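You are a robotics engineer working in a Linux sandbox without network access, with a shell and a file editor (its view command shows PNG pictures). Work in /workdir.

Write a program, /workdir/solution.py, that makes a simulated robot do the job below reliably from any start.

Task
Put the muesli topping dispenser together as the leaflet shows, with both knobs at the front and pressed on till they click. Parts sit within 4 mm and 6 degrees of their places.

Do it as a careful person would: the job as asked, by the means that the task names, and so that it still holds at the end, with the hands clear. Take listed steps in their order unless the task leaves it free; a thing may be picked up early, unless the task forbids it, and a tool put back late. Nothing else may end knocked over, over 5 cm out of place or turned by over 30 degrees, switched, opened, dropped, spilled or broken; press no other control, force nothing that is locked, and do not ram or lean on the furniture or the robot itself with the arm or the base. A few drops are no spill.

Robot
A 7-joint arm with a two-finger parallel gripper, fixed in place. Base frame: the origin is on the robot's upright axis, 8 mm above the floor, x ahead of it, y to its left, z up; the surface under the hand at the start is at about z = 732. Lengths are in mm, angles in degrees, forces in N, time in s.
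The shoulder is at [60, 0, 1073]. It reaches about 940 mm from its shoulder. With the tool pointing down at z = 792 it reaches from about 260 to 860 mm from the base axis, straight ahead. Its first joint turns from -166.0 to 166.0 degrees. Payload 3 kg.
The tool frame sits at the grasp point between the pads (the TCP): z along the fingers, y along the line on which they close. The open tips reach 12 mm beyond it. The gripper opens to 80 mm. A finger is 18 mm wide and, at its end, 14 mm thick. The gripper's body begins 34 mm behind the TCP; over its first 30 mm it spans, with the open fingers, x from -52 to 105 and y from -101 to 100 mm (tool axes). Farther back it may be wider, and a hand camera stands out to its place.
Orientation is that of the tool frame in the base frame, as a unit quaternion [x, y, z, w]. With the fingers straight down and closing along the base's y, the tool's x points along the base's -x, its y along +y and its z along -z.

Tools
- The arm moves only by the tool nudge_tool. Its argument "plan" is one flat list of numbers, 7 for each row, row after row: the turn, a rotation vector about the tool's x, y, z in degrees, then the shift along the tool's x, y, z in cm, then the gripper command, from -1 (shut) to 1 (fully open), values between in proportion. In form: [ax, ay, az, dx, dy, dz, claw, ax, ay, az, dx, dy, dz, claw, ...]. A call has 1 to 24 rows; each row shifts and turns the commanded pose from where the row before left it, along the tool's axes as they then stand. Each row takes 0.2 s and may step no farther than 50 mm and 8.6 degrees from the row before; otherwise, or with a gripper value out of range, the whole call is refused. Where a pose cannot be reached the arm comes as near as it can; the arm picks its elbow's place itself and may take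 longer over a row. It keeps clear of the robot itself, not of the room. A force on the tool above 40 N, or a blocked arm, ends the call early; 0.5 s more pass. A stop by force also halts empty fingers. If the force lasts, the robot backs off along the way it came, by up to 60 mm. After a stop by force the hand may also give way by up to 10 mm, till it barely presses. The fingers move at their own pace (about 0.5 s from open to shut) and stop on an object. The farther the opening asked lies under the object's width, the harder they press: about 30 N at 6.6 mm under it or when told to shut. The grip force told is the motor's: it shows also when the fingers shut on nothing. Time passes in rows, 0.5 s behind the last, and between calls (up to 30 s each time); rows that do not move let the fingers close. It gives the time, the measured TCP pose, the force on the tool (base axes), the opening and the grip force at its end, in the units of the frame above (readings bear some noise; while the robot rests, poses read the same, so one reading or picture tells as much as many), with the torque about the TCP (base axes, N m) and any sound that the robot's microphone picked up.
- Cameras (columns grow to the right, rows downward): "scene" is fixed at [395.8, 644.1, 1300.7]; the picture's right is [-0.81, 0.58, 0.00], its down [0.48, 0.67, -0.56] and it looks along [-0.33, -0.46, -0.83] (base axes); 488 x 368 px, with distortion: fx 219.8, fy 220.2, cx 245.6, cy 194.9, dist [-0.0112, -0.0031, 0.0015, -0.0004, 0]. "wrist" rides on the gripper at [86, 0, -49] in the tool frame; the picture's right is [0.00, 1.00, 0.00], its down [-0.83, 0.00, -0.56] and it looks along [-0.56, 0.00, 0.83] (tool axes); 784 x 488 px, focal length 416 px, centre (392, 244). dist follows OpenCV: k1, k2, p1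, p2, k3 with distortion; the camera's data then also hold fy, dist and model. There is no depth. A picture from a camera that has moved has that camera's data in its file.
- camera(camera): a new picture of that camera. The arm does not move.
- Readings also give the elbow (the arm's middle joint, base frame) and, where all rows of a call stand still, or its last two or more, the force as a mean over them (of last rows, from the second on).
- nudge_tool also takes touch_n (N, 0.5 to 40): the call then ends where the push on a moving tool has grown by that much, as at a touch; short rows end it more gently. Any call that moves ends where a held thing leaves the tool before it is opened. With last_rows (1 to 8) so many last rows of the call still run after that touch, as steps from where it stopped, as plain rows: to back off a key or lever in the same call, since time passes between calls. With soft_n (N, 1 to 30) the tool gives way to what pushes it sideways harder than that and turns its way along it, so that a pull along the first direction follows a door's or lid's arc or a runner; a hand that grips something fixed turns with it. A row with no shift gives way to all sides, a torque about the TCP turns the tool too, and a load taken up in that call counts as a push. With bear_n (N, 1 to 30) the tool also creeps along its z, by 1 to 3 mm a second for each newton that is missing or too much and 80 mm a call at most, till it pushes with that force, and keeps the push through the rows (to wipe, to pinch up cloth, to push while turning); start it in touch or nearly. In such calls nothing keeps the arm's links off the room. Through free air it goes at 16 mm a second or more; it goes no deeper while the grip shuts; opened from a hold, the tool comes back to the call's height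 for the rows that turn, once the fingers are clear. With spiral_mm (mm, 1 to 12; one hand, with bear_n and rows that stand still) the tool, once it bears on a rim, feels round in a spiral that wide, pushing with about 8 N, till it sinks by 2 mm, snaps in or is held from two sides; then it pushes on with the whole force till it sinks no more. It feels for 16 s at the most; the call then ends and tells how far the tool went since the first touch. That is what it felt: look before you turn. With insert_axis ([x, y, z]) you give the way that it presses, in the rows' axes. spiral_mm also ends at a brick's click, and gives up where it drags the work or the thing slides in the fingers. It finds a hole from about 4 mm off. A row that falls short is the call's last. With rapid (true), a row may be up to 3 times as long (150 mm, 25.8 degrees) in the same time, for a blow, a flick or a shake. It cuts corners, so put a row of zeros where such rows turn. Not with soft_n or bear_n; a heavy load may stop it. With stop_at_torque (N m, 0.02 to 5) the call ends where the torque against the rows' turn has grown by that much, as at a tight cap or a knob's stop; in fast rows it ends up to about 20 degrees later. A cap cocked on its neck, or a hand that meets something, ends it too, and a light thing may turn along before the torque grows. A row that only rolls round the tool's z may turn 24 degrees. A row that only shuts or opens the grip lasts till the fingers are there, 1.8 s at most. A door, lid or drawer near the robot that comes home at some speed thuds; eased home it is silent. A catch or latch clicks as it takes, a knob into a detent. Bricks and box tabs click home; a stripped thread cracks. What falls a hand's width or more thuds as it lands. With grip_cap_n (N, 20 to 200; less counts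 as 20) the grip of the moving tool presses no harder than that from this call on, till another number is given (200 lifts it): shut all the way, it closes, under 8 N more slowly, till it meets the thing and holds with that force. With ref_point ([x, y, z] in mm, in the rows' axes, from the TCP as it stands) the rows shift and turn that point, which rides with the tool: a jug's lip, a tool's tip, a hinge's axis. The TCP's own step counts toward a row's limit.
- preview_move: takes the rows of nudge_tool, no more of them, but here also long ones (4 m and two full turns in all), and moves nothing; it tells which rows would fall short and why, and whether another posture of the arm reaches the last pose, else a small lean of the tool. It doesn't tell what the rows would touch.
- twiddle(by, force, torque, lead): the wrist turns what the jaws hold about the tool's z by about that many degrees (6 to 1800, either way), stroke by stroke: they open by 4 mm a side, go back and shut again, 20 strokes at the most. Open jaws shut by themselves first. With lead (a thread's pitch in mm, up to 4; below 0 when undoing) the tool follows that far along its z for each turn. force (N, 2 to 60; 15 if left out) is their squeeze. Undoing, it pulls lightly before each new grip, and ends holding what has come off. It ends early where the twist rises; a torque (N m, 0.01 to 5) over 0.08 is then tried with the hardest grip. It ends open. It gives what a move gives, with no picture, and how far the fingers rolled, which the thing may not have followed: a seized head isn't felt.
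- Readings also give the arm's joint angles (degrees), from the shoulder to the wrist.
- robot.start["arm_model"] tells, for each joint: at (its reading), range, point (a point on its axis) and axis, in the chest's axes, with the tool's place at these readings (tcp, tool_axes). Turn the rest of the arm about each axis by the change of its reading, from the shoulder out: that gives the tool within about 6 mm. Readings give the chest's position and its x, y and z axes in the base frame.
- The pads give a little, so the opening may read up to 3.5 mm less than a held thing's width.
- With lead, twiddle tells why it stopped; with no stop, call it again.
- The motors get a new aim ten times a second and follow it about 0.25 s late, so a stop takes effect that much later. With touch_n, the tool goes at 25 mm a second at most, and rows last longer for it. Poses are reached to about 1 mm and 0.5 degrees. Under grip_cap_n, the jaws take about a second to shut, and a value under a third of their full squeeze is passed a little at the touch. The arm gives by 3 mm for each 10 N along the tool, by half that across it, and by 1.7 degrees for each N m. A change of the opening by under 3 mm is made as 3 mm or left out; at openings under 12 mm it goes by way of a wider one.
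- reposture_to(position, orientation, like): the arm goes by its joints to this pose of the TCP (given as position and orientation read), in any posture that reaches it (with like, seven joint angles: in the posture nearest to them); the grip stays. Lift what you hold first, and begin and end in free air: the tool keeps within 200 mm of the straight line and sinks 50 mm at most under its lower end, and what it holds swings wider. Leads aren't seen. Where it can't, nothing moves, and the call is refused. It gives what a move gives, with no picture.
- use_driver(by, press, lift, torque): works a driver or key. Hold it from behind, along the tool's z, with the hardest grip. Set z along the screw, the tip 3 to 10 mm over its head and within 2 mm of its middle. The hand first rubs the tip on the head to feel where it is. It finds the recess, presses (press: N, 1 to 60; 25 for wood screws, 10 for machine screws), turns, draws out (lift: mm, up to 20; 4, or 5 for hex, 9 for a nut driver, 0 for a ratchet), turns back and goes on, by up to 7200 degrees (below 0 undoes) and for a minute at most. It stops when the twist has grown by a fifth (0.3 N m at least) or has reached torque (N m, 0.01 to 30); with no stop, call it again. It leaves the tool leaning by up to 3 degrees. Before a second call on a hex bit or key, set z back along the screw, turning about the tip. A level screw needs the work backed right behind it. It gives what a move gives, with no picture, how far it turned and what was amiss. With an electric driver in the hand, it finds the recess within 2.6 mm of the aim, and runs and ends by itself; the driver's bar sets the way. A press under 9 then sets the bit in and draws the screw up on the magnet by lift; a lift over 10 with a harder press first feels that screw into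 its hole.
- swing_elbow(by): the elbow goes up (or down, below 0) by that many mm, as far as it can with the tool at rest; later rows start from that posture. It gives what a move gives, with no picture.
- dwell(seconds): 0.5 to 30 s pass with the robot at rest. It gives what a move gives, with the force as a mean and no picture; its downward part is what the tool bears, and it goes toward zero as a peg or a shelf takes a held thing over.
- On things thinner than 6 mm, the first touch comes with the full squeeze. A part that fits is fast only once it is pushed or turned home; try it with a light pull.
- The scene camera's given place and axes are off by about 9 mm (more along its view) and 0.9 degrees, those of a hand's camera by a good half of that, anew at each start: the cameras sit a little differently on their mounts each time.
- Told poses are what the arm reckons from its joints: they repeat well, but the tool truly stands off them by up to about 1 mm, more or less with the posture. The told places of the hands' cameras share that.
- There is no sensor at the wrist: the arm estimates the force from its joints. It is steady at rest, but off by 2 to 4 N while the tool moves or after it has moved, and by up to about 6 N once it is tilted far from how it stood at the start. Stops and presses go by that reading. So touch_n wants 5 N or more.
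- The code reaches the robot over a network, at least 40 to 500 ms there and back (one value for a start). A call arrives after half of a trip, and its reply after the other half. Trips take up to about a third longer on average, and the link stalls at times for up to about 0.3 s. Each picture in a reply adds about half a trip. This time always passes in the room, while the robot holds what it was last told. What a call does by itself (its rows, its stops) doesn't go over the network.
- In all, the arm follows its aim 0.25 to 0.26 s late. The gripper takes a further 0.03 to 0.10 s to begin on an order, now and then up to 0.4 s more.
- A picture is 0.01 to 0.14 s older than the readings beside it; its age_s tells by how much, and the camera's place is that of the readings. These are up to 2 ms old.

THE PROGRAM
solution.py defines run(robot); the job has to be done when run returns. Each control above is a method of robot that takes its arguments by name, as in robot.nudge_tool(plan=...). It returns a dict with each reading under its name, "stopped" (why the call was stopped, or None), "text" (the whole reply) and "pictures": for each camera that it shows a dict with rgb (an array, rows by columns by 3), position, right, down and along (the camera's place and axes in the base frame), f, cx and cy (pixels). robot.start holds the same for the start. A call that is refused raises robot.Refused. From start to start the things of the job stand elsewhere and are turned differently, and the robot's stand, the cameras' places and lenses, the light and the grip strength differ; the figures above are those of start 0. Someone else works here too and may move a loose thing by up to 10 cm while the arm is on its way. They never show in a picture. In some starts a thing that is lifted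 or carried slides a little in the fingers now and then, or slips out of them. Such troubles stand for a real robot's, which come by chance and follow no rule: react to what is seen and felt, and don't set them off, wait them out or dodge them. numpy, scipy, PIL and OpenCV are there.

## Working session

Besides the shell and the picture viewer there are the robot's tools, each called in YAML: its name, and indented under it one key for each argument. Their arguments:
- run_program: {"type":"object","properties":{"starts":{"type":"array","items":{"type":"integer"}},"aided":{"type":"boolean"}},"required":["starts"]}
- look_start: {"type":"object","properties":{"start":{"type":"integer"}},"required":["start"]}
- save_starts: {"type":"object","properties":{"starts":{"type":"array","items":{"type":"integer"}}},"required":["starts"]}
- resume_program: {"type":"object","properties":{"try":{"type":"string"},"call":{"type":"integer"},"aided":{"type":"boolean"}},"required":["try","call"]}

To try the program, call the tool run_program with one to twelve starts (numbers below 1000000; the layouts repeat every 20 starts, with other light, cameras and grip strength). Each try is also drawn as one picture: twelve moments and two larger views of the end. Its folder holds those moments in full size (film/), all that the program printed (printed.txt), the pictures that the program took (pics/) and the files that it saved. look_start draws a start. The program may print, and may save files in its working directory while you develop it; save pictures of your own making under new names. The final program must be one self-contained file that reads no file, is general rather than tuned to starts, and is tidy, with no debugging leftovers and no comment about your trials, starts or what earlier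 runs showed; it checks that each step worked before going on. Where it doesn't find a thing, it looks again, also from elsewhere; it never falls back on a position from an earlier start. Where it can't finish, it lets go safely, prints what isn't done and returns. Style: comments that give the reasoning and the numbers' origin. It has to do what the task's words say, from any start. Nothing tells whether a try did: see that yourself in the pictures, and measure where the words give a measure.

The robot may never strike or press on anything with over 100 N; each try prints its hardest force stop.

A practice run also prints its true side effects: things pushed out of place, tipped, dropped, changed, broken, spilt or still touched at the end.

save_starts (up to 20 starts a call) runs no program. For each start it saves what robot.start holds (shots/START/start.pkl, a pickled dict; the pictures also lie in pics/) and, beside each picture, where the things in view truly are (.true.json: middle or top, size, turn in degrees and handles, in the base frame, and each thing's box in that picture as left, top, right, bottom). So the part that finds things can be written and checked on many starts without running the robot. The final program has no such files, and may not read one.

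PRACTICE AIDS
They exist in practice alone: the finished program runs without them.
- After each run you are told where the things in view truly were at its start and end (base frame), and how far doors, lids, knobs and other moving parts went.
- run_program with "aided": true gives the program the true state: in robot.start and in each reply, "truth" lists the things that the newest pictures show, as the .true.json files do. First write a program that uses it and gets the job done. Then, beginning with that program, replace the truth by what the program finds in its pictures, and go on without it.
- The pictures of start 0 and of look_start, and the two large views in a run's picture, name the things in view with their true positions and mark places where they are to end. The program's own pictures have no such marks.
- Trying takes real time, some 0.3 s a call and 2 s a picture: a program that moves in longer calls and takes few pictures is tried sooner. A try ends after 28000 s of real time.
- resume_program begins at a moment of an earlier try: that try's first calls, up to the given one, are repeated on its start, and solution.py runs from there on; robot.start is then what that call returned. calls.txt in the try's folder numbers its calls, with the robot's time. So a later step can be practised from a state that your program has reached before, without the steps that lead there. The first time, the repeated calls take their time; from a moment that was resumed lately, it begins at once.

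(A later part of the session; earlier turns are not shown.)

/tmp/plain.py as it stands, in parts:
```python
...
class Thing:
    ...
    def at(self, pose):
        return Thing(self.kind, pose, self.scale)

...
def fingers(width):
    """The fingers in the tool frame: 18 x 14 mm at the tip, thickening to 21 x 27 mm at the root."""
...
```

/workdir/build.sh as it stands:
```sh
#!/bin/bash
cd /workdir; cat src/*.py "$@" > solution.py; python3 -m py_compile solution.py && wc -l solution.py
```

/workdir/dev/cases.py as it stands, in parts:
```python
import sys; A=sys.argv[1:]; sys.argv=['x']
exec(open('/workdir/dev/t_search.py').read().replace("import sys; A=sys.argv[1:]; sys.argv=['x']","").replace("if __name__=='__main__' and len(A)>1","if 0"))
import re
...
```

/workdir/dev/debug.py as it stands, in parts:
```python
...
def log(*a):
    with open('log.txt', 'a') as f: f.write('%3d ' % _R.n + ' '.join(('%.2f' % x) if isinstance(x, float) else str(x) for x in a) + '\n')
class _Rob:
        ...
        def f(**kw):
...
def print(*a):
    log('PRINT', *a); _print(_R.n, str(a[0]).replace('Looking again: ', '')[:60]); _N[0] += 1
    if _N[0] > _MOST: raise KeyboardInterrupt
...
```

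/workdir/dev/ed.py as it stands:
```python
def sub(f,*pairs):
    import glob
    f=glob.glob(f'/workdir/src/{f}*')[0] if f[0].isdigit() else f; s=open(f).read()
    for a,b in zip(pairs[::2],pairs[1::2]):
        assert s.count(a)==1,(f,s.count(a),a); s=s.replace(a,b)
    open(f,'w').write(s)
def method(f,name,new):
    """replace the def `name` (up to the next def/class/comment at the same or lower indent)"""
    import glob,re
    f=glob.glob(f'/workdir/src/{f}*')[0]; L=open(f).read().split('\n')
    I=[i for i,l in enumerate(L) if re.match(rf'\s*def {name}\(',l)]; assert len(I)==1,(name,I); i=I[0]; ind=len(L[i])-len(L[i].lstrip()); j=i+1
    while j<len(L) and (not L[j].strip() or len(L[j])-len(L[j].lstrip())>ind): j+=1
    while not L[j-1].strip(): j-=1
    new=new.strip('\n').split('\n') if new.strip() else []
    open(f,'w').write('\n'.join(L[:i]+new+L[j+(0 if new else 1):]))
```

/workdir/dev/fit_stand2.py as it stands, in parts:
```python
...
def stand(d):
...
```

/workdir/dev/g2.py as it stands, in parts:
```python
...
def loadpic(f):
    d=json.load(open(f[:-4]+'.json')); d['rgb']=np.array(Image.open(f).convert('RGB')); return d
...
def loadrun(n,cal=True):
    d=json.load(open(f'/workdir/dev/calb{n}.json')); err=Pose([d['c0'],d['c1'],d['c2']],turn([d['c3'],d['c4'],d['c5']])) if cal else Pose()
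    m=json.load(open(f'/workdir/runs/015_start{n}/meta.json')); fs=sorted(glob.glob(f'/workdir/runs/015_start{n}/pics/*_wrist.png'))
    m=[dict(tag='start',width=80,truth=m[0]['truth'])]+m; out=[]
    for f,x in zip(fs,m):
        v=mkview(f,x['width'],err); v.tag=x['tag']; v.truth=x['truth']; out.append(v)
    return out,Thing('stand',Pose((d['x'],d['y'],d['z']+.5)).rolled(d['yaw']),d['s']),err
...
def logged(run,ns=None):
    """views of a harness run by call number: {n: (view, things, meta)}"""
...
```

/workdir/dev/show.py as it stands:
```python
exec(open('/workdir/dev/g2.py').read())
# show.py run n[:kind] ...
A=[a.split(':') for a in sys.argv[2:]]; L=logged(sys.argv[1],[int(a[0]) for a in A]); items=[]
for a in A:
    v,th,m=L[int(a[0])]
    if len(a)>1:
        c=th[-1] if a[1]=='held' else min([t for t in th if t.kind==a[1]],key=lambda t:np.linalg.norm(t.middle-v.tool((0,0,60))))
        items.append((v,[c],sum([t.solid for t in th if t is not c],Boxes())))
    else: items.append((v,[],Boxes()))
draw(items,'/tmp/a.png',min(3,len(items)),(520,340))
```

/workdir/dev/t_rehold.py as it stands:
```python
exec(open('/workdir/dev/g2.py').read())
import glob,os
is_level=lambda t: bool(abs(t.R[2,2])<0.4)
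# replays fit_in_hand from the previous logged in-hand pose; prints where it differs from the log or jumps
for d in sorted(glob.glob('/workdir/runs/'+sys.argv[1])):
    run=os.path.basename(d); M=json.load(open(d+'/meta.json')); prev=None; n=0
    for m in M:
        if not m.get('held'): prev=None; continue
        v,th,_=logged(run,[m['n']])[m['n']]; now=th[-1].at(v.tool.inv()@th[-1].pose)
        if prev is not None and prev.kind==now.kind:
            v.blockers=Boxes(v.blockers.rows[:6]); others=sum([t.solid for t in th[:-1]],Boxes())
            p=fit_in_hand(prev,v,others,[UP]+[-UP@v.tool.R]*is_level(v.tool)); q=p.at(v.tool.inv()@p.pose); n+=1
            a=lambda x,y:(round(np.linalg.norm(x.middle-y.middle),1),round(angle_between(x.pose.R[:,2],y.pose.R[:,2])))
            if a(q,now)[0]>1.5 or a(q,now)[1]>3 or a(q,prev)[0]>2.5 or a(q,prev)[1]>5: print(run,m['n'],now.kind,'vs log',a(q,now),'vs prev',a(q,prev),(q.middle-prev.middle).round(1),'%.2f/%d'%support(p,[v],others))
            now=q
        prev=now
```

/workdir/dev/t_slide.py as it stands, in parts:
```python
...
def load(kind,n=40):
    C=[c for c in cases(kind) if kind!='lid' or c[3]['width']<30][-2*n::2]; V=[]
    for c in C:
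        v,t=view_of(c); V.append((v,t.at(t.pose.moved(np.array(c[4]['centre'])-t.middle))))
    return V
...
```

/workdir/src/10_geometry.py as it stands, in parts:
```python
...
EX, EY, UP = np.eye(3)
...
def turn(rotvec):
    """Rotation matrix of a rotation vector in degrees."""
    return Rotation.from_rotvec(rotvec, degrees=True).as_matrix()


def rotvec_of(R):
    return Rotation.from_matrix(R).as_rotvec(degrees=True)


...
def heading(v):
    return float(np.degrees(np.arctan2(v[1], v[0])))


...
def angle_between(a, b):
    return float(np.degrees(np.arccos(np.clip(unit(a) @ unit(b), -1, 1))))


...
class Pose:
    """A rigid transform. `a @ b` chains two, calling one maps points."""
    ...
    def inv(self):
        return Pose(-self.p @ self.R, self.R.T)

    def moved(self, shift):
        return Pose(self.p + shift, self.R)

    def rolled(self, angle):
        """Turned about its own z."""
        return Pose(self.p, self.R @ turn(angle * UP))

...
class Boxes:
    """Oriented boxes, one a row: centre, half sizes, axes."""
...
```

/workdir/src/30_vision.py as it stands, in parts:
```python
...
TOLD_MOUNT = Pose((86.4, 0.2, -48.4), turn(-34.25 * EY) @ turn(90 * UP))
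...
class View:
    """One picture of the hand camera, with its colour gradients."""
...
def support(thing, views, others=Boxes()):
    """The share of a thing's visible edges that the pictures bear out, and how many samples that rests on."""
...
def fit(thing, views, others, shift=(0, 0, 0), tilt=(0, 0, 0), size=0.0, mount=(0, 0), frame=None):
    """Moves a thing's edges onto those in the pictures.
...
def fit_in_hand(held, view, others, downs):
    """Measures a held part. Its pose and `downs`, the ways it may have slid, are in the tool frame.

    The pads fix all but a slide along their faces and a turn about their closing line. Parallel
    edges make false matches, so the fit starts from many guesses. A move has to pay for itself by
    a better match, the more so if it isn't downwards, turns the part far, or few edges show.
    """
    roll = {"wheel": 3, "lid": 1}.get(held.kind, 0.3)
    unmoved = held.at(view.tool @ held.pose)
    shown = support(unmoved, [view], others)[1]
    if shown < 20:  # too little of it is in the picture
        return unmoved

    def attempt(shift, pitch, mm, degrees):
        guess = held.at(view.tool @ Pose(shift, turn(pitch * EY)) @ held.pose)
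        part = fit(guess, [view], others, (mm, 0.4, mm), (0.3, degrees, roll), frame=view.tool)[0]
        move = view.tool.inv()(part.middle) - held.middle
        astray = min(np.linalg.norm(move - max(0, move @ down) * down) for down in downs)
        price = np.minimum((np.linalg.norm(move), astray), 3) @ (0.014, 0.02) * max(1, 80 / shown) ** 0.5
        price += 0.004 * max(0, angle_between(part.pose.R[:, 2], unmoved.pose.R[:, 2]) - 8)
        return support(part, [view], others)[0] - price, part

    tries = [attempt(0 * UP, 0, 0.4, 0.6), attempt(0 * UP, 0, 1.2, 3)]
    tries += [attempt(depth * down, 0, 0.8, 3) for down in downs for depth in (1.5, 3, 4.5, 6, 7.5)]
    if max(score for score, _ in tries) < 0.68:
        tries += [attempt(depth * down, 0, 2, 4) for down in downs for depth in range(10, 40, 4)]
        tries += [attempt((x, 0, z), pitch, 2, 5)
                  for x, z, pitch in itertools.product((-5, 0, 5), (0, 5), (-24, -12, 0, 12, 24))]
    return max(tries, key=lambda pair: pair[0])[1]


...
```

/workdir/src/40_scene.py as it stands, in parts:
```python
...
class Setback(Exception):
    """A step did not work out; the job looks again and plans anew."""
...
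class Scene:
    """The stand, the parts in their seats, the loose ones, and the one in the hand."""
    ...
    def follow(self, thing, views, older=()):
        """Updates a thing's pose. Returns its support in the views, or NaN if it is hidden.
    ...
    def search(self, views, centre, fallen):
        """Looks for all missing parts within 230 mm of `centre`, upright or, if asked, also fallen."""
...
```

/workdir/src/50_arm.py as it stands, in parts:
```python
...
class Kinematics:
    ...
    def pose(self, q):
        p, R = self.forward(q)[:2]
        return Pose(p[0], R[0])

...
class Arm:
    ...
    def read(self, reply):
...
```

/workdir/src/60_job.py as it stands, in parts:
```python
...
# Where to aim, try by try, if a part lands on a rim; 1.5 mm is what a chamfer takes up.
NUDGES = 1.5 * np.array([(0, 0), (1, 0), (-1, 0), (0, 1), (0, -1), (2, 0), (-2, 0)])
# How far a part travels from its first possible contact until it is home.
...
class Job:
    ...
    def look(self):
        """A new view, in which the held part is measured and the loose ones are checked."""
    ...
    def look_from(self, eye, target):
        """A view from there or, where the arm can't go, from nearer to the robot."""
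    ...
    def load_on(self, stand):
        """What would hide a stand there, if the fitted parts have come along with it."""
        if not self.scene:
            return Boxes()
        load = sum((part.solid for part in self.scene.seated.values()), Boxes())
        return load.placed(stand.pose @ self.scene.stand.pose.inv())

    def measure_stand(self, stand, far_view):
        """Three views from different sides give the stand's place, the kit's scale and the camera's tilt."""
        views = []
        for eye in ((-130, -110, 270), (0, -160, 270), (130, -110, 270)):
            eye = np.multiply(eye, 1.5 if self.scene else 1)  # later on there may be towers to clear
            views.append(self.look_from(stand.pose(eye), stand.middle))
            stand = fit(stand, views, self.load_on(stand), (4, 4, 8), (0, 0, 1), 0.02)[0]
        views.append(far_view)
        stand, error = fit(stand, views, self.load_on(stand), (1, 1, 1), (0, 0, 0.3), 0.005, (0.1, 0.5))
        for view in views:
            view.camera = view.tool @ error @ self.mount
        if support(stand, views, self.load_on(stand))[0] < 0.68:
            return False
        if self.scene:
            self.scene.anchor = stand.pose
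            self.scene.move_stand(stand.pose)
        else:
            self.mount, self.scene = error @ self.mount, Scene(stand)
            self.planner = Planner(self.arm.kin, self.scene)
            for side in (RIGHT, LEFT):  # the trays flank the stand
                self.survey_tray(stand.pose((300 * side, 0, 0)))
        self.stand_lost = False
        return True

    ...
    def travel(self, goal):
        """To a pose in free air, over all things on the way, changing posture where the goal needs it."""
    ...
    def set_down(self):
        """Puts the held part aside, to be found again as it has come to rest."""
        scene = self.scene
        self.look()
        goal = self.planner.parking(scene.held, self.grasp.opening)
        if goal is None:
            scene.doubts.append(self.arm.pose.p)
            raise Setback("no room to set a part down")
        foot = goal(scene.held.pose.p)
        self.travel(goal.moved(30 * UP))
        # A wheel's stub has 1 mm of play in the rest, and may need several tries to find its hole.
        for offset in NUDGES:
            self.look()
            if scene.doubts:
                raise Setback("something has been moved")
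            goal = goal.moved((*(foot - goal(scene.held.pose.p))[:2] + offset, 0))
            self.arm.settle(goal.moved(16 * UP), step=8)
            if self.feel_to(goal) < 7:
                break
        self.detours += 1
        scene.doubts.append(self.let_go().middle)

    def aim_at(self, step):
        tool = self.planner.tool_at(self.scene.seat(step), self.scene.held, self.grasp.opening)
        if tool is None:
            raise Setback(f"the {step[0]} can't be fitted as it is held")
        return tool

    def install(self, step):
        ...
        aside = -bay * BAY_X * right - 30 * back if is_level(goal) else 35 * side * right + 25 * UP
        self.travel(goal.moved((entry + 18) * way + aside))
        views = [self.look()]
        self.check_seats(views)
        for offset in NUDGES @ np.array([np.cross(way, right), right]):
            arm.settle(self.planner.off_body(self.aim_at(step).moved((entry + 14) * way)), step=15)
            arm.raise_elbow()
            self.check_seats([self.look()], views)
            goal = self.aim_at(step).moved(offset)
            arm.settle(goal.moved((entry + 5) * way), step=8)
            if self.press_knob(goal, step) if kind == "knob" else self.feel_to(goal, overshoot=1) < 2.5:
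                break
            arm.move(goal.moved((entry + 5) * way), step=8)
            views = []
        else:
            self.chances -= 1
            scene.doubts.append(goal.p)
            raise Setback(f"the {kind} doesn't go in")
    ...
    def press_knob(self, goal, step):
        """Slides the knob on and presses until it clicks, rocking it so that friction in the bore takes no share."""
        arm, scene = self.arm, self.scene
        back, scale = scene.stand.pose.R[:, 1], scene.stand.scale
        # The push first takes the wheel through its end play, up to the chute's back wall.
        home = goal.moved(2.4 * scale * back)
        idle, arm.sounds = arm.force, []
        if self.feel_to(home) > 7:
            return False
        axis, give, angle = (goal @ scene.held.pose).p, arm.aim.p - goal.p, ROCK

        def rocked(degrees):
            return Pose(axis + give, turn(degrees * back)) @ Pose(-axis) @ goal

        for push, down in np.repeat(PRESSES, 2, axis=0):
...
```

```bash
cd /workdir && grep -E "rest@|STAND|wheel@" runs/049_start18047/log.txt | awk '$1<=300' | cut -c1-110 | awk 'NR<14 || /found|PICK/ || NR%6==0'; awk '$1>=145 && $1<=171' runs/049_start18047/log.txt | cut -c1-130; grep -B3 "feel short [1-9][0-9]\|feel short [3-9]" runs/049_start1[45]*/log.txt | cut -c20-150 | grep -v STOP; python3 dev/show.py 049_start18047 159 165 171 185 267 287
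```

```text
 30     green True wheel@[222.7 -13.2  50.3] t0 y-1 0.88 err 
 30     green True wheel@[267.1 -81.   43.8] t0 y41 0.80 err 
 30   found loose rest@[277.2 -16.9  11. ] t0 y120 0.88/201 err 
 30   found loose wheel@[222.7 -13.2  50.3] t0 y-1 0.67/411 err 
 30   found loose wheel@[267.1 -81.   43.8] t0 y41 0.67/362 err 
 42 STAND True stand@[506.4 380.8 776.8] t0 y-57 1.042 [-1.5 -3.8 -4.1]
 94 PICK wheel@[267.7 -81.7  44.6] t0 y41 cost 0.0 [ 0.   0.  79.2] tilt 0 wy -1
 99     follow True wheel@[267.8 -82.7  44.4] t0 y41 0.75/138 moved 1.0 err 
102     follow True rest@[277.7 -19.8  11.1] t0 y120 0.85/40 moved 2.3 err 
102     follow True wheel@[267.8 -82.9  44.2] t0 y41 0.70/144 moved 0.3 err 
127     green True wheel@[-54.3  -2.3 103. ] t90 y-57 0.84 err 
127 PICK wheel@[222.6  -9.9  52.1] t0 y-1 cost 0.0 [ 0.   0.  79.2] tilt 0 wy -4
139     follow True wheel@[222.3 -10.6  52. ] t0 y-0 0.78/146 moved 0.8 err 
171     green True wheel@[-52.9  -1.4 103.6] t90 y-57 1.00 err 
229   found loose wheel@[321.9 -10.9  62.7] t0 y-0 0.69/448 err 
229 PICK wheel@[321.9 -10.9  62.7] t0 y-0 cost 0.0 [ 0.   0.  79.2] tilt 0 wy 5
145 INSTALL ('wheel', 1)
152   reposture [-81.2  53.4  77.  146.9 138.6  43.  -28.2]
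152   level way 1
156     held wheel [-0.1  0.   0.3] [-0.   0.4 -0.7] 0.85/105 w 7.60 err 
156     follow True chute@[55.1  7.1 96.1] t0 y-57 0.84/109 moved 2.1 err 
156     follow True chute@[-53.5   6.3  95.3] t0 y-56 0.80/117 moved 1.4 err 
156     green True wheel@[-53.7  -2.  103.7] t90 y-57 1.00 err 
159     held wheel [0.2 0.1 0.1] [-0.   0.1 -0.9] 0.83/105 w 7.60 err 
159     follow True chute@[-53.6   7.2  94.4] t0 y-57 0.68/112 moved 2.5 err 
159     green True wheel@[-53.7  -1.1 102.8] t90 y-57 1.00 err 
161 STOP nudge_tool stopped in row 9: the force on the tool changed by as much as was asked; the commanded pose now lies on the ro
161   feel short 19.11 [ 1.1 -0.3 19.1] F [ 0.6  1.5 -0.5]
165     held wheel [-0.8  0.5  1.4] [-0.7 -0.4  3.4] 0.48/105 w 7.60 err 
165     follow True chute@[-52.7   6.5  94.9] t0 y-57 0.80/117 moved 2.2 err 
165     green True wheel@[-52.7  -1.8 103.2] t90 y-57 1.00 err 
167 STOP nudge_tool stopped in row 9: the force on the tool changed by as much as was asked; the commanded pose now lies on the ro
167   feel short 16.93 [ 0.8 -0.3 16.9] F [2.9 1.4 1.7]
171     held wheel [0.3 0.7 0.2] [ 1.6 30.5 -3.1] 0.60/124 w 8.00 err 
171     follow True chute@[-52.9   6.9  95.3] t0 y-57 0.82/123 moved 2.2 err 
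171     green True wheel@[-52.9  -1.4 103.6] t90 y-57 1.00 err 
171 PRINT Looking again: the wheel can't be fitted as it is held.
/log.txt-199     green True wheel@[-49.   -2.8  93.6] t90 y-50 0.92 err 
/log.txt-201    press [-50.  -53.2  94.3] [ 1.5 -0.1  0.5] 26.80
/log.txt:201   feel short 11.58 [-9.7 -6.5  0.3] F [ 0.9 -1.2  0.5]

/log.txt-205     green True wheel@[-48.9  -2.1  93.4] t90 y-50 0.88 err 
/log.txt-207    press [-49.9 -53.5  95.5] [ 1.  -1.5  1.6] 26.80
/log.txt:207   feel short 12.55 [-10.4  -7.2   0.1] F [-0.5 -1.7  1.6]

/log.txt- 84 SETDOWN
/log.txt- 86     held hopper [-0.2  0.1  0.8] [ 0.2  0.  -0.1] 0.85/94 w 54.90 err 
/log.txt- 92     held hopper [-0.1  0.1  0.8] [ 0.1 -0.  -0.1] 0.80/94 w 54.90 err 
/log.txt: 94   feel short 3.74 [0.9 0.6 3.7] F [-0.2  0.7  5.8]
```

View /tmp/a.png

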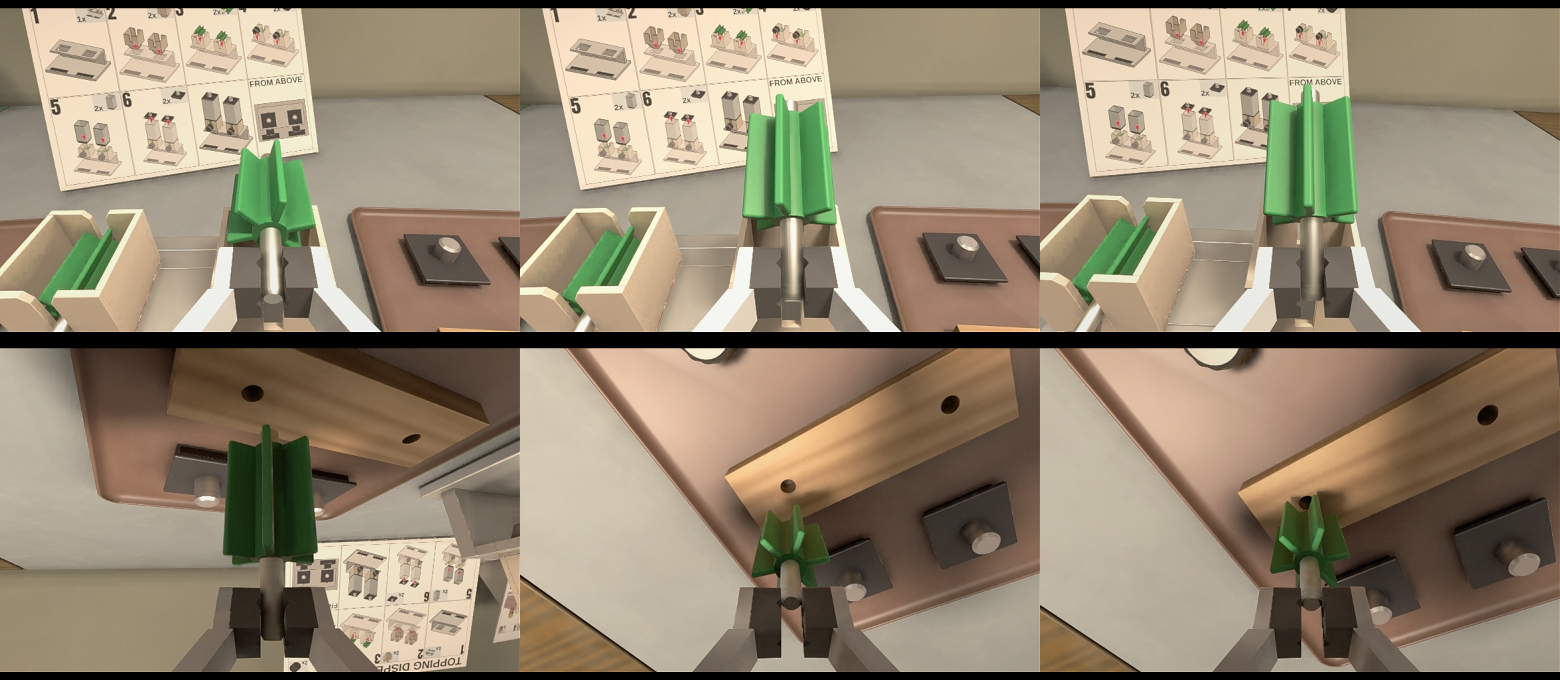

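```bash
cd /workdir && python3 -c "
import json;d=json.load(open('dev/layouts.json'));print(type(d), list(d)[:3] if isinstance(d,dict) else len(d)); x=d['7'] if isinstance(d,dict) else d[7]; print(str(x)[:700])"; cat dev/t_cal.py | head -30; cat dev/t_f.py | head -20; ls shots | head -30 | tr '\n' ' '; cat runs/049_start18047/pics/001_wrist.json 2>/dev/null | head -c 600; ls runs/049_start18047/pics | head -8
```

```text
<class 'dict'> ['0', '14', '4']
039_start7
exec(open('/workdir/dev/g2.py').read())
def pads(pv):
    c=[fit(Thing('pads',Pose(p),1),pv,Boxes(),(3,3,3))[0] for p in itertools.product((-7,0,7),repeat=3)]
    p=max(c,key=lambda t:np.prod(support(t,pv,Boxes())))
    return fit(p,pv,Boxes(),(.5,.5,.5),(.5,.5,.5))[0]
for n in RUNS:
    V,st0,err0=loadrun(n,False); t0=time.time(); M0=TOLD_MOUNT@loadrun(n)[2]
    sv=[V[i] for i in (3,4,5)]; pv=[V[0],V[3],V[7]]
    for v in pv: v.keep=v.tool,v.blockers; v.tool=Pose(); v.camera=TOLD_MOUNT; v.blockers=Boxes()
    p=pads(pv); sp=support(p,pv,Boxes())
    for v in pv: v.tool,v.blockers=v.keep
    M=TOLD_MOUNT.moved(-p.pose.p)
    for v in V: v.mount=M; v.camera=v.tool@M
    v=[v for v in V[1:3] if any('stand' in t['name'] for t in v.truth)][0]
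    st=Plan([v],st0.pose.p,250,3.).candidates(Thing('stand',Pose(),1.05 if st0.scale>1 else .95),[738],1)[0]; st=fit(st,[v],Boxes(),(4,4,10),(0,0,2),.03)[0]
    st=fit(st,sv[:1],Boxes(),(4,4,10),(0,0,1),.02)[0]
    st=fit(st,sv,Boxes(),(3,3,5),(0,0,1),.02)[0]
    st,e=fit(st,sv+[v],Boxes(),(1,1,1),(0,0,.3),.005,(.1,.5)); M=e@M
    for v in V: v.mount=M; v.camera=v.tool@M
    print(n,'%.1fs'%(time.time()-t0),'pads %.2f/%d'%sp,st.pose.p-st0.pose.p,round(st.scale/st0.scale,4),M.p-M0.p,rotvec_of(M.R@M0.R.T),'%.2f'%support(st,sv,Boxes())[0])
o=[]
for i in range(20):
    v=mkview(glob.glob(f'shots/{i}/pics/*wrist.png')[0]); v.tool=Pose(); v.camera=TOLD_MOUNT; v.blockers=Boxes()
    p=pads([v]); o.append('%.2f %s'%(support(p,[v],Boxes())[0],p.pose.p.round()))
print(o)
exec(open('/workdir/dev/g2.py').read())
rows=[]
for n in (21,33):
    V,_,_=loadrun(n); row=[]
    for v in V[3:6]:
        w=2*(v.tool.inv()(v.blockers.centres[1])[1]-7.5)
        c=v.project(v.tool((9,w/2+10,0))); k=3.6; T=np.array([[k,0,260-k*c[0]],[0,k,200-k*c[1]]])
        im=cv2.warpAffine((255*(v.rgb/255.)**.5).astype(np.uint8),T,(520,400),flags=cv2.INTER_CUBIC)
        for y in (0,5,10,15,20):
            for z in (-10,-5,0,5,10):
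                p=v.project(v.tool((9,w/2+y,z)))@T[:,:2].T+T[:,2]; cv2.circle(im,tuple(np.round(p).astype(int).tolist()),2,(255,0,0) if y and z else (0,120,255),-1)
        row.append(im)
    rows.append(np.hstack(row))
Image.fromarray(np.vstack(rows)).save('/tmp/a.png')
0 1 10 11 12 13 14 15 16 17 18 19 2 3 4 5 6 7 8 9 000_scene.json
000_scene.png
000_wrist.json
000_wrist.png
005_wrist.json
005_wrist.png
007_wrist.json
007_wrist.png
```

```bash
cd /workdir && cat > dev/truth20.py <<'E'
TRUE={0:(345,494,770,963),1:(392,390,777,987),2:(412,549,784,982),3:(538,351,777,964),4:(467,453,777,974),5:(471,360,774,969),6:(574,238,789,1001),7:(508,381,773,985),8:(541,450,787,995),9:(459,416,782,981),10:(577,368,775,967),11:(325,605,787,983),12:(475,337,774,989),13:(519,8,770,961),14:(392,498,783,985),15:(642,305,785,993),16:(497,517,785,971),17:(490,300,785,997),18:(332,441,786,974),19:(501,309,782,990)}
E
python3 - <<'E'
import glob,re,numpy as np,json
exec(open('/workdir/dev/truth20.py').read())
rows=[]
for d in sorted(glob.glob('/workdir/runs/04[5-9]*'),key=lambda d:int(d.split('start')[1])%20):
    n=int(d.split('start')[1]); t=TRUE[n%20]
    m=re.search(r'STAND True stand@\[(.*?)\] t0 y\S+ (\S+) \[(.*?)\]',open(d+'/log.txt').read())
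    if not m: continue
    p=np.array(m.group(1).split(),float); j=json.load(open(d+'/pics/000_wrist.json'))
    r=[*(p-t[:3]),100*(float(m.group(2))/((t[3]-t[2])/201)-1),*np.array(m.group(3).split(),float),j['f']]; rows.append(r)
    print(n%20,n,np.round(r,1).tolist())
rows=np.array(rows); print(rows.mean(0).round(2),rows.std(0).round(2)); print(np.corrcoef(rows.T).round(1)[2]); print(j)
E
```

```text
0 120 [0.1, -0.4, -0.2, 0.2, -2.3, 2.5, -1.3, 416.3]
0 100 [0.5, -0.8, -0.5, 0.3, 5.8, 0.7, -3.5, 416.3]
0 11040 [0.0, -0.8, 0.5, 0.1, 0.6, -0.7, 0.4, 416.3]
1 101 [-0.2, -0.7, 0.1, 0.4, -4.0, -1.4, 2.4, 416.3]
1 121 [-0.1, 0.1, -1.1, 1.0, -1.5, 0.7, 8.0, 416.3]
1 12041 [-0.6, -0.4, 0.1, 0.5, 4.5, 0.1, -3.4, 416.3]
2 102 [0.6, 0.3, -0.3, -0.0, 1.3, 1.0, -3.4, 416.3]
2 13042 [-0.5, 0.1, 0.5, -0.2, 4.1, -2.0, -9.1, 416.3]
2 122 [1.4, 0.5, -0.1, 0.1, 1.6, 1.1, -6.1, 416.3]
3 123 [-0.8, -0.8, 0.0, 0.3, -2.7, 0.7, 3.8, 416.3]
3 14043 [-0.4, -0.7, -0.4, 0.6, 5.7, -1.4, 2.5, 416.3]
3 103 [-0.8, -1.0, -0.9, 0.7, 6.1, -5.5, -6.4, 416.3]
4 104 [-0.2, -0.4, -0.3, 0.3, -1.6, 3.5, 1.3, 416.3]
4 124 [-1.0, -0.5, -0.7, 0.1, 1.7, 1.6, -12.6, 416.3]
4 15044 [-0.9, -1.1, -0.3, -0.0, 1.5, -0.9, -8.1, 416.3]
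5 125 [-2.0, -2.1, 0.3, 0.1, 1.7, -7.0, 3.0, 416.3]
5 16045 [-0.8, -1.0, -0.1, 0.4, 5.7, -2.0, -11.6, 416.3]
5 105 [-1.1, -1.2, 0.0, 0.3, -7.0, -2.7, 6.6, 416.3]
6 126 [-0.2, -0.9, -1.1, 0.2, -4.3, 3.1, 3.9, 416.3]
6 17046 [-0.5, -0.5, 0.6, -0.1, 0.3, 2.5, -1.0, 416.3]
7 127 [-0.9, 0.1, -0.1, 0.0, 4.9, 0.3, -6.9, 416.3]
7 18047 [-1.6, -0.2, 3.8, -1.2, -1.5, -3.8, -4.1, 416.3]
7 107 [-1.2, -0.3, 0.5, -0.2, -0.5, 2.1, -3.9, 416.3]
8 19048 [-0.1, 0.3, -0.5, 0.5, 3.6, 0.2, -3.4, 416.3]
8 128 [-0.2, 0.2, -0.4, 0.4, 3.9, 1.2, -13.0, 416.3]
9 129 [0.1, 0.2, 0.0, 0.5, -4.3, -4.0, 2.9, 416.3]
9 20049 [-0.1, 0.2, -0.2, 0.4, -0.0, -2.6, 3.3, 416.3]
10 110 [-0.6, -1.3, 0.2, -0.0, 3.2, 4.1, -3.0, 416.3]
10 1030 [0.9, -0.7, -1.7, 0.6, 1.2, -3.8, -3.5, 416.3]
11 2031 [0.3, 0.1, -0.1, 0.2, -1.3, 1.3, 3.5, 416.3]
11 111 [0.1, -0.1, 0.3, -0.1, 4.9, 6.9, -7.6, 416.3]
12 3032 [-0.7, -0.4, 0.4, -0.3, 4.7, 5.4, -12.4, 416.3]
12 112 [-1.6, -0.6, 2.5, -0.9, -5.0, -0.3, 4.3, 416.3]
13 4033 [-0.6, 0.3, 0.4, -0.0, 3.7, -2.1, -3.2, 416.3]
13 113 [0.1, 0.1, 0.9, -0.0, 6.4, 3.9, 1.9, 416.3]
14 114 [-0.4, -0.1, 0.8, 0.0, 2.3, 3.7, -2.8, 416.3]
14 5034 [-0.1, 0.1, 0.2, 0.2, -1.5, 3.6, 4.1, 416.3]
15 115 [0.1, -0.5, 0.6, 0.1, 1.8, -2.9, 2.0, 416.3]
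15 6035 [0.3, 0.1, 0.2, 0.3, 1.0, -4.1, 6.9, 416.3]
16 7036 [-0.3, -0.5, -0.1, 0.5, -8.7, -1.5, 6.0, 416.3]
16 116 [0.0, -0.4, 0.0, 0.3, -2.5, -0.7, -2.2, 416.3]
17 8037 [0.3, -0.4, 0.5, -0.1, -6.1, 1.3, 1.8, 416.3]
17 117 [0.3, 0.5, 1.0, -0.3, 1.4, -1.6, -4.8, 416.3]
18 9038 [0.1, -0.2, 0.0, 0.4, 0.4, 0.7, -2.2, 416.3]
18 118 [-0.1, -0.6, 0.5, 0.2, 3.1, 4.3, -1.7, 416.3]
19 10039 [-0.8, -1.1, 0.1, 0.1, 9.1, 2.8, -9.5, 416.3]
19 119 [-0.3, -0.6, 0.2, 0.2, 2.7, 2.0, -7.4, 416.3]
[-3.100e-01 -3.900e-01  1.300e-01  1.500e-01  9.400e-01  2.200e-01
 -1.900e+00  4.163e+02] [0.64 0.53 0.84 0.37 3.83 2.92 5.46 0.  ]
[-0.4  0.1  1.  -0.8 -0.1 -0.   0.  -0. ]
{'position': [95.5, 327.7, 1125.6], 'right': [-0.0007, 1.0, 0.0], 'down': [0.8274, 0.0006, 0.5616], 'along': [0.5616, 0.0005, -0.8274], 'f': 416.3, 'cx': 392.0, 'cy': 244.0, 'age_s': 0.052}
```

```bash
cd /workdir && cat > dev/t_recal.py <<'E'
exec(open('/workdir/dev/g2.py').read()); exec(open('/workdir/dev/truth20.py').read())
import os,re
def case(d):
    M=json.load(open(d+'/meta.json')); k=[i for i,m in enumerate(M) if 'things' in m][0]; ns=[m['n'] for m in M[k-4:k]]
    fs=sorted(glob.glob(d+'/pics/*_wrist.png'),key=lambda f:int(f.split('/')[-1].split('_')[0]))[1:]
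    V=[]
    for i in list(range(k-4,k+6)):
        x=M[i]; p=loadpic(fs[i]); v=View(p,Pose(x['p'],x['R']),Pose(*M[k-1]['mount']),fingers(x['width'])); v.rgb=p['rgb']; V.append(v)
    t=M[k]['things'][0]; st=Thing('stand',Pose(t[1],t[2]),t[3]); return V,st,Pose(*M[k]['mount'])
def report(d,st):
    t=TRUE[int(d.split('start')[1])%20]; return np.array([*(st.middle-t[:3]),100*(st.scale/((t[3]-t[2])/201)-1)])
def setm(V,m):
    for v in V: v.mount=m; v.camera=v.tool@m
if __name__=='__main__':
  for d in sum((sorted(glob.glob('/workdir/runs/'+a)) for a in sys.argv[1:]),[]):
    V,st,m=case(d); V=V[:4]; setm(V,m); print(os.path.basename(d))
    for it in range(4):
        print('  ',report(d,st),rotvec_of(m.R@TOLD_MOUNT.R.T),['%.2f/%d'%support(st,[v]) for v in V])
        st,e=fit(st,V,Boxes(),(1,1,3),(0,0,.3),.01,(.1,.5)); m=e@m; setm(V,m)
E
OMP_NUM_THREADS=1 python3 dev/t_recal.py 049_start18047 046_start112 048_start1030 047_start125 047_start121 047_start127
```

```text
049_start18047
   [-1.59 -0.17  3.82 -1.23] [-0.   -0.88  0.39] ['0.83/300', '0.85/301', '0.88/276', '0.77/302']
   [-0.71 -0.06  0.96 -0.19] [ 0.02 -0.61  0.71] ['0.87/300', '0.88/301', '0.87/276', '0.88/302']
   [-0.68 -0.06  0.77 -0.15] [ 0.04 -0.57  0.78] ['0.88/300', '0.89/301', '0.88/276', '0.88/302']
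   [-0.68 -0.07  0.76 -0.16] [ 0.06 -0.55  0.82] ['0.90/300', '0.88/301', '0.88/276', '0.89/302']
046_start112
   [-1.58 -0.56  2.47 -0.88] [ 0.03 -0.09 -0.16] ['0.88/279', '0.87/302', '0.83/276', '0.88/302']
   [-1.58 -0.57  2.37 -0.86] [ 0.06 -0.07 -0.12] ['0.88/279', '0.88/302', '0.84/276', '0.89/302']
   [-1.59 -0.57  2.37 -0.87] [ 0.07 -0.06 -0.06] ['0.89/279', '0.88/302', '0.84/276', '0.89/302']
   [-1.59 -0.58  2.36 -0.88] [ 0.09 -0.05 -0.02] ['0.89/279', '0.87/302', '0.84/276', '0.89/302']
048_start1030
   [ 0.9  -0.7  -1.68  0.56] [-0.42 -0.12  0.27] ['0.82/280', '0.85/302', '0.85/276', '0.88/302']
   [ 0.89 -0.71 -1.57  0.52] [-0.47 -0.12  0.29] ['0.82/280', '0.85/302', '0.85/276', '0.88/302']
   [ 0.89 -0.71 -1.5   0.49] [-0.5  -0.12  0.3 ] ['0.82/280', '0.85/302', '0.85/276', '0.88/302']
   [ 0.9  -0.71 -1.42  0.46] [-0.52 -0.12  0.29] ['0.82/280', '0.85/302', '0.85/276', '0.88/302']
047_start125
   [-2.03 -2.13  0.25  0.08] [0.16 0.28 0.03] ['0.88/281', '0.90/302', '0.85/276', '0.89/302']
   [-2.02 -2.12 -0.01  0.15] [0.17 0.33 0.09] ['0.89/281', '0.90/302', '0.85/276', '0.89/302']
   [-2.02 -2.12 -0.09  0.17] [0.18 0.34 0.12] ['0.89/281', '0.90/302', '0.85/276', '0.89/302']
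   [-2.02 -2.11 -0.15  0.19] [0.18 0.35 0.14] ['0.89/281', '0.90/302', '0.85/276', '0.89/302']
047_start121
   [-0.08  0.06 -1.13  0.99] [-0.05 -0.25 -0.51] ['0.88/303', '0.87/302', '0.92/276', '0.88/302']
   [-0.1   0.03 -1.07  0.97] [-0.04 -0.26 -0.52] ['0.88/303', '0.88/302', '0.92/276', '0.88/302']
   [-0.1   0.04 -1.12  0.99] [-0.03 -0.26 -0.51] ['0.88/303', '0.88/302', '0.92/276', '0.88/302']
   [-0.1   0.04 -1.16  1.01] [-0.02 -0.26 -0.5 ] ['0.88/303', '0.88/302', '0.92/276', '0.88/302']
047_start127
   [-0.92  0.14 -0.1   0.02] [-0.11  0.13 -0.25] ['0.87/305', '0.89/302', '0.85/276', '0.89/302']
   [-0.92  0.17 -0.28  0.08] [-0.11  0.16 -0.23] ['0.87/305', '0.88/302', '0.85/276', '0.89/302']
   [-0.92  0.17 -0.32  0.1 ] [-0.1   0.16 -0.22] ['0.87/305', '0.88/302', '0.85/276', '0.89/302']
   [-0.92  0.17 -0.36  0.11] [-0.1   0.17 -0.21] ['0.87/305', '0.88/302', '0.85/276', '0.89/302']
```

```bash
cd /workdir && cat > /tmp/t.py <<'E'
__name__='x'; exec(open('/workdir/dev/t_recal.py').read())
A=[];B=[];C=[];N=[]
for d in sorted(glob.glob('/workdir/runs/'+sys.argv[1])):
    V,st,m=case(d); setm(V,m); A.append(report(d,st)); N.append(d.split('start')[1])
    for W,out in ((V[:4],B),(V,C)):
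        for it in range(2):
            st,e=fit(st,W,Boxes(),(1,1,3),(0,0,.3),.01,(.1,.5)); m=e@m; setm(V,m)
        out.append(report(d,st))
for X in (A,B,C): X=np.array(X); print(X.mean(0),X.std(0),np.abs(X).max(0))
for n,a,b,c in zip(N,A,B,C):
    if max(abs(b[2]),abs(c[2]))>1: print(n,b,c)
E
OMP_NUM_THREADS=1 python3 /tmp/t.py '04[67]*' > /tmp/r1 & OMP_NUM_THREADS=1 python3 /tmp/t.py '04[89]*'; wait; cat /tmp/r1
```

```text
[-0.31 -0.35  0.2   0.15] [0.54 0.45 0.97 0.41] [1.59 1.1  3.82 1.23]
[-0.26 -0.34  0.    0.2 ] [0.46 0.44 0.48 0.27] [0.89 1.09 1.5  0.59]
[-0.26 -0.33  0.26  0.1 ] [0.45 0.45 0.49 0.27] [0.93 1.07 1.12 0.54]
1030 [ 0.89 -0.71 -1.5   0.49] [ 0.93 -0.81 -0.91  0.21]
8037 [ 0.28 -0.43  0.41 -0.06] [ 0.22 -0.49  1.12 -0.43]
[-0.29 -0.36  0.17  0.11] [0.72 0.61 0.78 0.34] [2.03 2.13 2.47 0.99]
[-0.29 -0.35  0.06  0.14] [0.72 0.62 0.77 0.34] [2.02 2.12 2.37 0.99]
[-0.25 -0.34  0.12  0.08] [0.72 0.6  0.56 0.25] [1.99 2.07 1.23 0.62]
112 [-1.59 -0.57  2.37 -0.87] [-1.66 -0.45  1.23 -0.62]
121 [-0.1   0.04 -1.12  0.99] [-0.04 -0.17  0.28  0.54]
124 [-1.01 -0.46 -0.68  0.09] [-0.96 -0.4  -1.1   0.14]
```

```bash
cd /workdir && python3 - <<'E'
import glob,re,numpy as np
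exec(open('/workdir/dev/truth20.py').read())
out=[]
for d in sorted(glob.glob('/workdir/runs/04[5-9]*')):
    L=open(d+'/log.txt').read().split('\n'); P=[]; n=int(d.split('start')[1]); t=TRUE[n%20]; s=(t[3]-t[2])/201; miss=0; held=None
    for l in L:
        m=re.search(r'held knob \[(.*?)\] \[(.*?)\]',l)
        if m: held=np.array(m.group(1).split(),float),np.array(m.group(2).split(),float)
        m=re.search(r'press \[(.*?)\] \[(.*?)\]',l)
        if m: P.append([*np.array(m.group(1).split(),float),*np.array(m.group(2).split(),float)])
        m=re.search(r'feel short (\S+) \[(.*?)\]',l)
        if m and P:
            dz=float(m.group(2).split()[2])
            if float(m.group(1))>7: miss+=1; P=[]
        if 'HEARD snap' in l:
            P=np.array(P); Q=P[(P[:,5]>3)&(P[:,5]<13)]
            if len(Q):
                z0=np.mean(Q[:,2]+0.09*Q[:,5]); aim=P[0,2]-dz; out.append((aim-z0,z0/s,np.mean(P[1:4,3]),P[0,0]/s))
                if miss or abs(aim-z0)>1.2: print(n,'miss',miss,np.round(out[-1],1),held)
            P=[]; miss=0
        if 'PICK' in l: P=[]
out=np.array(out); print(len(out),np.median(out,0).round(2),np.percentile(out[:,0],[5,25,50,75,95]).round(2),np.percentile(out[:,1],[5,25,50,75,95]).round(2),np.percentile(out[:,2],[5,25,50,75,95]).round(2))
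E
awk '$1>=185 && $1<=215' runs/049_start14043/log.txt | cut -c1-120 | grep -v green
```

```text
123 miss 0 [ 1.5 99.3 -0.6 52. ] (array([-1.1,  0. ,  1.1]), array([ 0.1,  1.4, -0. ]))
125 miss 2 [ -0.9 100.2   0.4 -52.5] (array([-1.5,  0.1,  1.2]), array([-0. ,  0.7, -0. ]))
1030 miss 0 [ 1.4 99.8  0.1 52.7] (array([-0.6, -0.3,  0.2]), array([-0.1, -0.7,  0. ]))
6035 miss 2 [ -0.7  99.2   0.2 -52.8] (array([-0.3, -0.1, -0. ]), array([-0. ,  0.5, -0. ]))
9038 miss 2 [ -1.  100.4  -0.2  51.4] (array([-0.4,  0. ,  0.3]), array([ 0.2, -0.8,  0. ]))
14043 miss 2 [ -0.2  99.8   1.9 -53.1] (array([-1.2, -0.1,  1.2]), array([ 0.2,  1.8, -0. ]))
94 [ 0.27 99.81  0.63  0.21] [-0.72  0.01  0.27  0.58  0.88] [ 98.92  99.48  99.81 100.19 100.97] [-0.7   0.    0.63  1.33  2.3 ]
191   reposture [-75.7  55.2  75.2 134.5 124.5  34.3 -13.5]
191   level way 1
195     held knob [-0.4 -0.1  0.5] [ 0.1  0.6 -0. ] 0.73/37 w 26.80 err 
195     follow True stand@[537.4 350.3 776.7] t0 y-50 0.90/115 moved 0.2 err 
195     follow True chute@[49.1  5.4 85.9] t0 y-50 0.79/155 moved 0.9 err 
195     follow True chute@[-48.9   4.9  86.1] t0 y-50 0.83/163 moved 0.3 err 
199     held knob [-0.8 -0.1  0.9] [ 0.1  1.3 -0. ] 0.68/37 w 26.80 err 
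199     follow True stand@[537.2 350.1 776.8] t0 y-50 0.86/65 moved 0.5 err 
199     follow True chute@[49.   5.1 86. ] t0 y-50 0.79/128 moved 0.5 err 
199     follow True chute@[-48.8   4.7  86.1] t0 y-50 0.89/140 moved 0.2 err 
201 STOP nudge_tool stopped in row 4: the force on the tool changed by as much as was asked; the commanded pose now lies
201    press [-50.  -53.2  94.3] [ 1.5 -0.1  0.5] 26.80
201   feel short 11.58 [-9.7 -6.5  0.3] F [ 0.9 -1.2  0.5]
205     held knob [-0.9 -0.1  0.9] [ 0.1  1.2 -0. ] 0.70/37 w 26.80 err 
205     follow True stand@[537.4 350.1 776.7] t0 y-50 0.90/66 moved 0.3 err 
205     follow True chute@[49.1  5.4 85.8] t0 y-50 0.82/130 moved 0.9 err 
205     follow True chute@[-48.9   5.4  85.9] t0 y-50 0.89/140 moved 0.8 err 
207 STOP nudge_tool stopped in row 4: the force on the tool changed by as much as was asked; the commanded pose now lies
207    press [-49.9 -53.5  95.5] [ 1.  -1.5  1.6] 26.80
207   feel short 12.55 [-10.4  -7.2   0.1] F [-0.5 -1.7  1.6]
211     held knob [-1.2 -0.1  1.2] [ 0.2  1.8 -0. ] 0.70/37 w 26.80 err 
211     follow True stand@[537.3 350.2 776.5] t0 y-50 0.88/65 moved 0.2 err 
211     follow True chute@[49.2  5.4 85.8] t0 y-50 0.80/128 moved 1.0 err 
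211     follow True chute@[-48.8   5.5  85.9] t0 y-50 0.90/140 moved 0.9 err 
213    press [-49.4 -41.8  92.8] [-0.  -1.  -0.2] 26.80
213   feel short 0.71 [-1.   0.1  0.2] F [-0.8 -0.6 -0.2]
214    press [-49.  -41.7  92.5] [ 1.6 -5.5  0.5] 26.80
215    press [-49.5 -41.7  92.3] [ 1.  -9.   3.2] 26.80
```

```bash
cd /workdir && python3 - <<'E'
import sys; sys.path.insert(0,'/workdir/dev')
from ed import *
sub('30',''' * max(1, 80 / shown) ** 0.5
        price += 0.004 * max(0, angle_between(part.pose.R[:, 2], unmoved.pose.R[:, 2]) - 8)
''',''' * max(1, 80 / shown)
''',"the more so if it isn't downwards, turns the part far, or few edges show.","the more so if it isn't downwards or few edges show.",
'''    def attempt(shift, pitch, mm, degrees):
        guess = held.at(view.tool @ Pose(shift, turn(pitch * EY)) @ held.pose)
''','''    def attempt(shift, pitch, mm, degrees, spin=0):
        guess = held.at(view.tool @ Pose(shift, turn(pitch * EY)) @ held.pose.rolled(spin))
''',
'''        tries += [attempt((x, 0, z), pitch, 2, 5)
                  for x, z, pitch in itertools.product((-5, 0, 5), (0, 5), (-24, -12, 0, 12, 24))]
''','''        spins = (0, 15, -15, 30) if held.kind == "wheel" else (0,)  # only a shaft can roll between the pads
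        tries += [attempt((x, 0, z), pitch, 2, 5, spin)
                  for x, z, pitch, spin in itertools.product((-5, 0, 5), (0, 5), range(-36, 37, 12), spins)]
''')
sub('60','[(0, 0), (1, 0), (-1, 0), (0, 1), (0, -1), (2, 0), (-2, 0)]','[(0, 0), (-1, 0), (1, 0), (0, 1), (0, -1), (-2, 0), (2, 0)]',
'''        # The push first takes the wheel through its end play, up to the chute's back wall.
        home = goal.moved(2.4 * scale * back)
''','''        # The push first takes the wheel through its end play, up to the chute's back wall.
        home = goal.moved(2.4 * scale * back)
''',
'''            goal = self.aim_at(step).moved(offset)
''','''            # A knob errs on the low side: the slots hold the shaft against that, but let it ride up.
            goal = self.aim_at(step).moved(offset - 0.5 * UP * (kind == "knob"))
''',
'''        """Three views from different sides give the stand's place, the kit's scale and the camera's tilt."""
        views = []
        for eye in ((-130, -110, 270), (0, -160, 270), (130, -110, 270)):
            eye = np.multiply(eye, 1.5 if self.scene else 1)  # later on there may be towers to clear
            views.append(self.look_from(stand.pose(eye), stand.middle))
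            stand = fit(stand, views, self.load_on(stand), (4, 4, 8), (0, 0, 1), 0.02)[0]
        views.append(far_view)
        stand, error = fit(stand, views, self.load_on(stand), (1, 1, 1), (0, 0, 0.3), 0.005, (0.1, 0.5))
        for view in views:
            view.camera = view.tool @ error @ self.mount
''','''        """Five views give the stand's place, the kit's scale and the camera's tilt.

        In views that all aim at the stand a tilt looks like a change of height, so the last two aim past it.
        """
        views, far = [], 1.5 if self.scene else 1  # later on there may be towers to clear
        for x, y, aim in ((-130, -110, 0), (0, -160, 0), (130, -110, 0), (150, -160, 150), (-150, -160, -150)):
            views.append(self.look_from(stand.pose((x, y * far, 270 * far)), stand.pose((aim, 0, 40))))
            stand = fit(stand, views[:3], self.load_on(stand), (4, 4, 8), (0, 0, 1), 0.02)[0]
        views.append(far_view)
        for _ in range(3):
            stand, error = fit(stand, views, self.load_on(stand), (1, 1, 3), (0, 0, 0.3), 0.01, (0.05, 0.5))
            for view in views:
                view.mount = error @ view.mount
                view.camera = view.tool @ view.mount
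''',
'self.mount, self.scene = error @ self.mount, Scene(stand)','self.mount, self.scene = far_view.mount, Scene(stand)',
'''        foot = goal(scene.held.pose.p)
        self.travel(goal.moved(30 * UP))
        # A wheel's stub has 1 mm of play in the rest, and may need several tries to find its hole.
        for offset in NUDGES:
            self.look()
            if scene.doubts:
                raise Setback("something has been moved")
            goal = goal.moved((*(foot - goal(scene.held.pose.p))[:2] + offset, 0))
''','''        foot = goal(scene.held.pose.p)
        self.travel(goal.moved(30 * UP))
        views = []
        # A wheel's stub has 1 mm of play in the rest, and may need several tries to find its hole.
        for offset in NUDGES:
            views.append(self.look())
            if scene.doubts:
                raise Setback("something has been moved")
            for rest in (t for t in scene.loose if t.kind == "rest" and scene.held.kind == "wheel"):
                on_rest = rest.pose.inv()(foot)
                scene.follow(rest, views[-1:], views[:-1])
                foot = rest.pose(on_rest)
            goal = goal.moved((*(foot - goal(scene.held.pose.p))[:2] + offset, 0))
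''')
E
(OMP_NUM_THREADS=1 python3 dev/t_rehold.py '048*' 2>&1 | sed 's/np.float64//g' > /tmp/r1) & OMP_NUM_THREADS=1 python3 dev/t_rehold.py '049*' 2>&1 | sed 's/np.float64//g'; wait; cat /tmp/r1
cat > /tmp/t.py <<'E'
exec(open('/workdir/dev/g2.py').read()); exec(open('/workdir/src/40_scene.py').read())
L=logged('049_start18047',[185,189,193,267,271,275,279])
for ns in ([185,189,193],[267,271,275,279]):
    views=[]; th=L[ns[0]][1]; sc=Scene(th[0]); sc.loose=th[1:-1]; rest=[t for t in th if t.kind=='rest'][0]; print(sc.stand.pose.inv()(rest.middle),heading(rest.pose.R[:,0]))
    for n in ns:
        views.append(L[n][0]); r=sc.follow(rest,views[-1:],views[:-1]); print(n,r,sc.stand.pose.inv()(rest.middle),heading(rest.pose.R[:,0]))
E
python3 /tmp/t.py
```

```text
049_start18047 165 wheel vs log ((18.2), 28) vs prev ((16.5), 27) [16.1  0.1 -3.5] 0.87/122
049_start18047 171 wheel vs log ((1.1), 4) vs prev ((2.7), 5) [ 2.4 -0.2 -1.2] 0.78/109
049_start18047 174 wheel vs log ((1.6), 4) vs prev ((0.2), 1) [-0.2 -0.1 -0. ] 0.78/107
049_start18047 185 wheel vs log ((1.6), 11) vs prev ((0.9), 2) [ 0.8 -0.4 -0.4] 0.72/109
049_start18047 189 wheel vs log ((1.7), 11) vs prev ((0.2), 0) [ 0.1  0.1 -0.2] 0.70/109
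049_start18047 193 wheel vs log ((1.7), 11) vs prev ((0.3), 0) [ 0.1  0.2 -0.2] 0.71/109
049_start18047 197 wheel vs log ((1.8), 11) vs prev ((0.1), 0) [-0.   0.1  0. ] 0.72/108
049_start18047 201 wheel vs log ((2.1), 12) vs prev ((0.3), 1) [-0.2  0.1 -0.1] 0.70/109
049_start18047 207 wheel vs log ((1.8), 10) vs prev ((0.6), 1) [ 0.4  0.1 -0.3] 0.73/109
049_start18047 211 wheel vs log ((1.9), 10) vs prev ((0.0), 0) [-0.  0. -0.] 0.73/109
049_start18047 267 wheel vs log ((0.0), 0) vs prev ((4.5), 6) [-4.4 -0.  -0.9] 0.83/115
048_start5034 221 knob vs log ((1.7), 1) vs prev ((0.1), 0) [-0.1 -0.   0. ] 0.61/39
048_start6035 281 knob vs log ((7.2), 35) vs prev ((0.1), 0) [-0.  -0.1  0. ] 0.66/25
048_start6035 284 knob vs log ((7.3), 35) vs prev ((0.0), 0) [-0. -0.  0.] 0.71/25
048_start6035 295 knob vs log ((6.8), 7) vs prev ((0.2), 0) [-0.1  0.2 -0.1] 0.64/23
048_start6035 338 knob vs log ((8.0), 35) vs prev ((0.1), 0) [ 0.1 -0.1  0.1] 0.61/27
048_start6035 341 knob vs log ((8.0), 35) vs prev ((0.0), 0) [-0. -0.  0.] 0.60/27
048_start6035 352 knob vs log ((2.5), 2) vs prev ((0.3), 0) [-0.3  0.1  0. ] 0.65/27
[277.16 -15.55  12.03] 119.8670740379084
185 0.860963720474309 [278.94 -15.44  11.35] 119.78863741513206
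189 0.8041599379396249 [278.86 -15.28  10.93] 119.81719601645561
193 0.7972245940133116 [278.88 -15.19  10.73] 119.81958801431082
[277.77 -14.73  11.57] 119.89627611357092
267 0.892908496056079 [277.96 -14.32  11.67] 119.92361175189974
271 0.8123647333580324 [277.87 -14.46  11.58] 119.93900738451943
275 0.8186640744233085 [277.88 -14.48  11.62] 119.9364246518744
279 0.8084636002587268 [277.91 -14.49  11.6 ] 119.93399343459896
```

```bash
cd /workdir && ./build.sh dev/debug.py; awk 'length>120{print FILENAME": "FNR": "length": "$0}' src/*.py
```

```text
2016 solution.py
```

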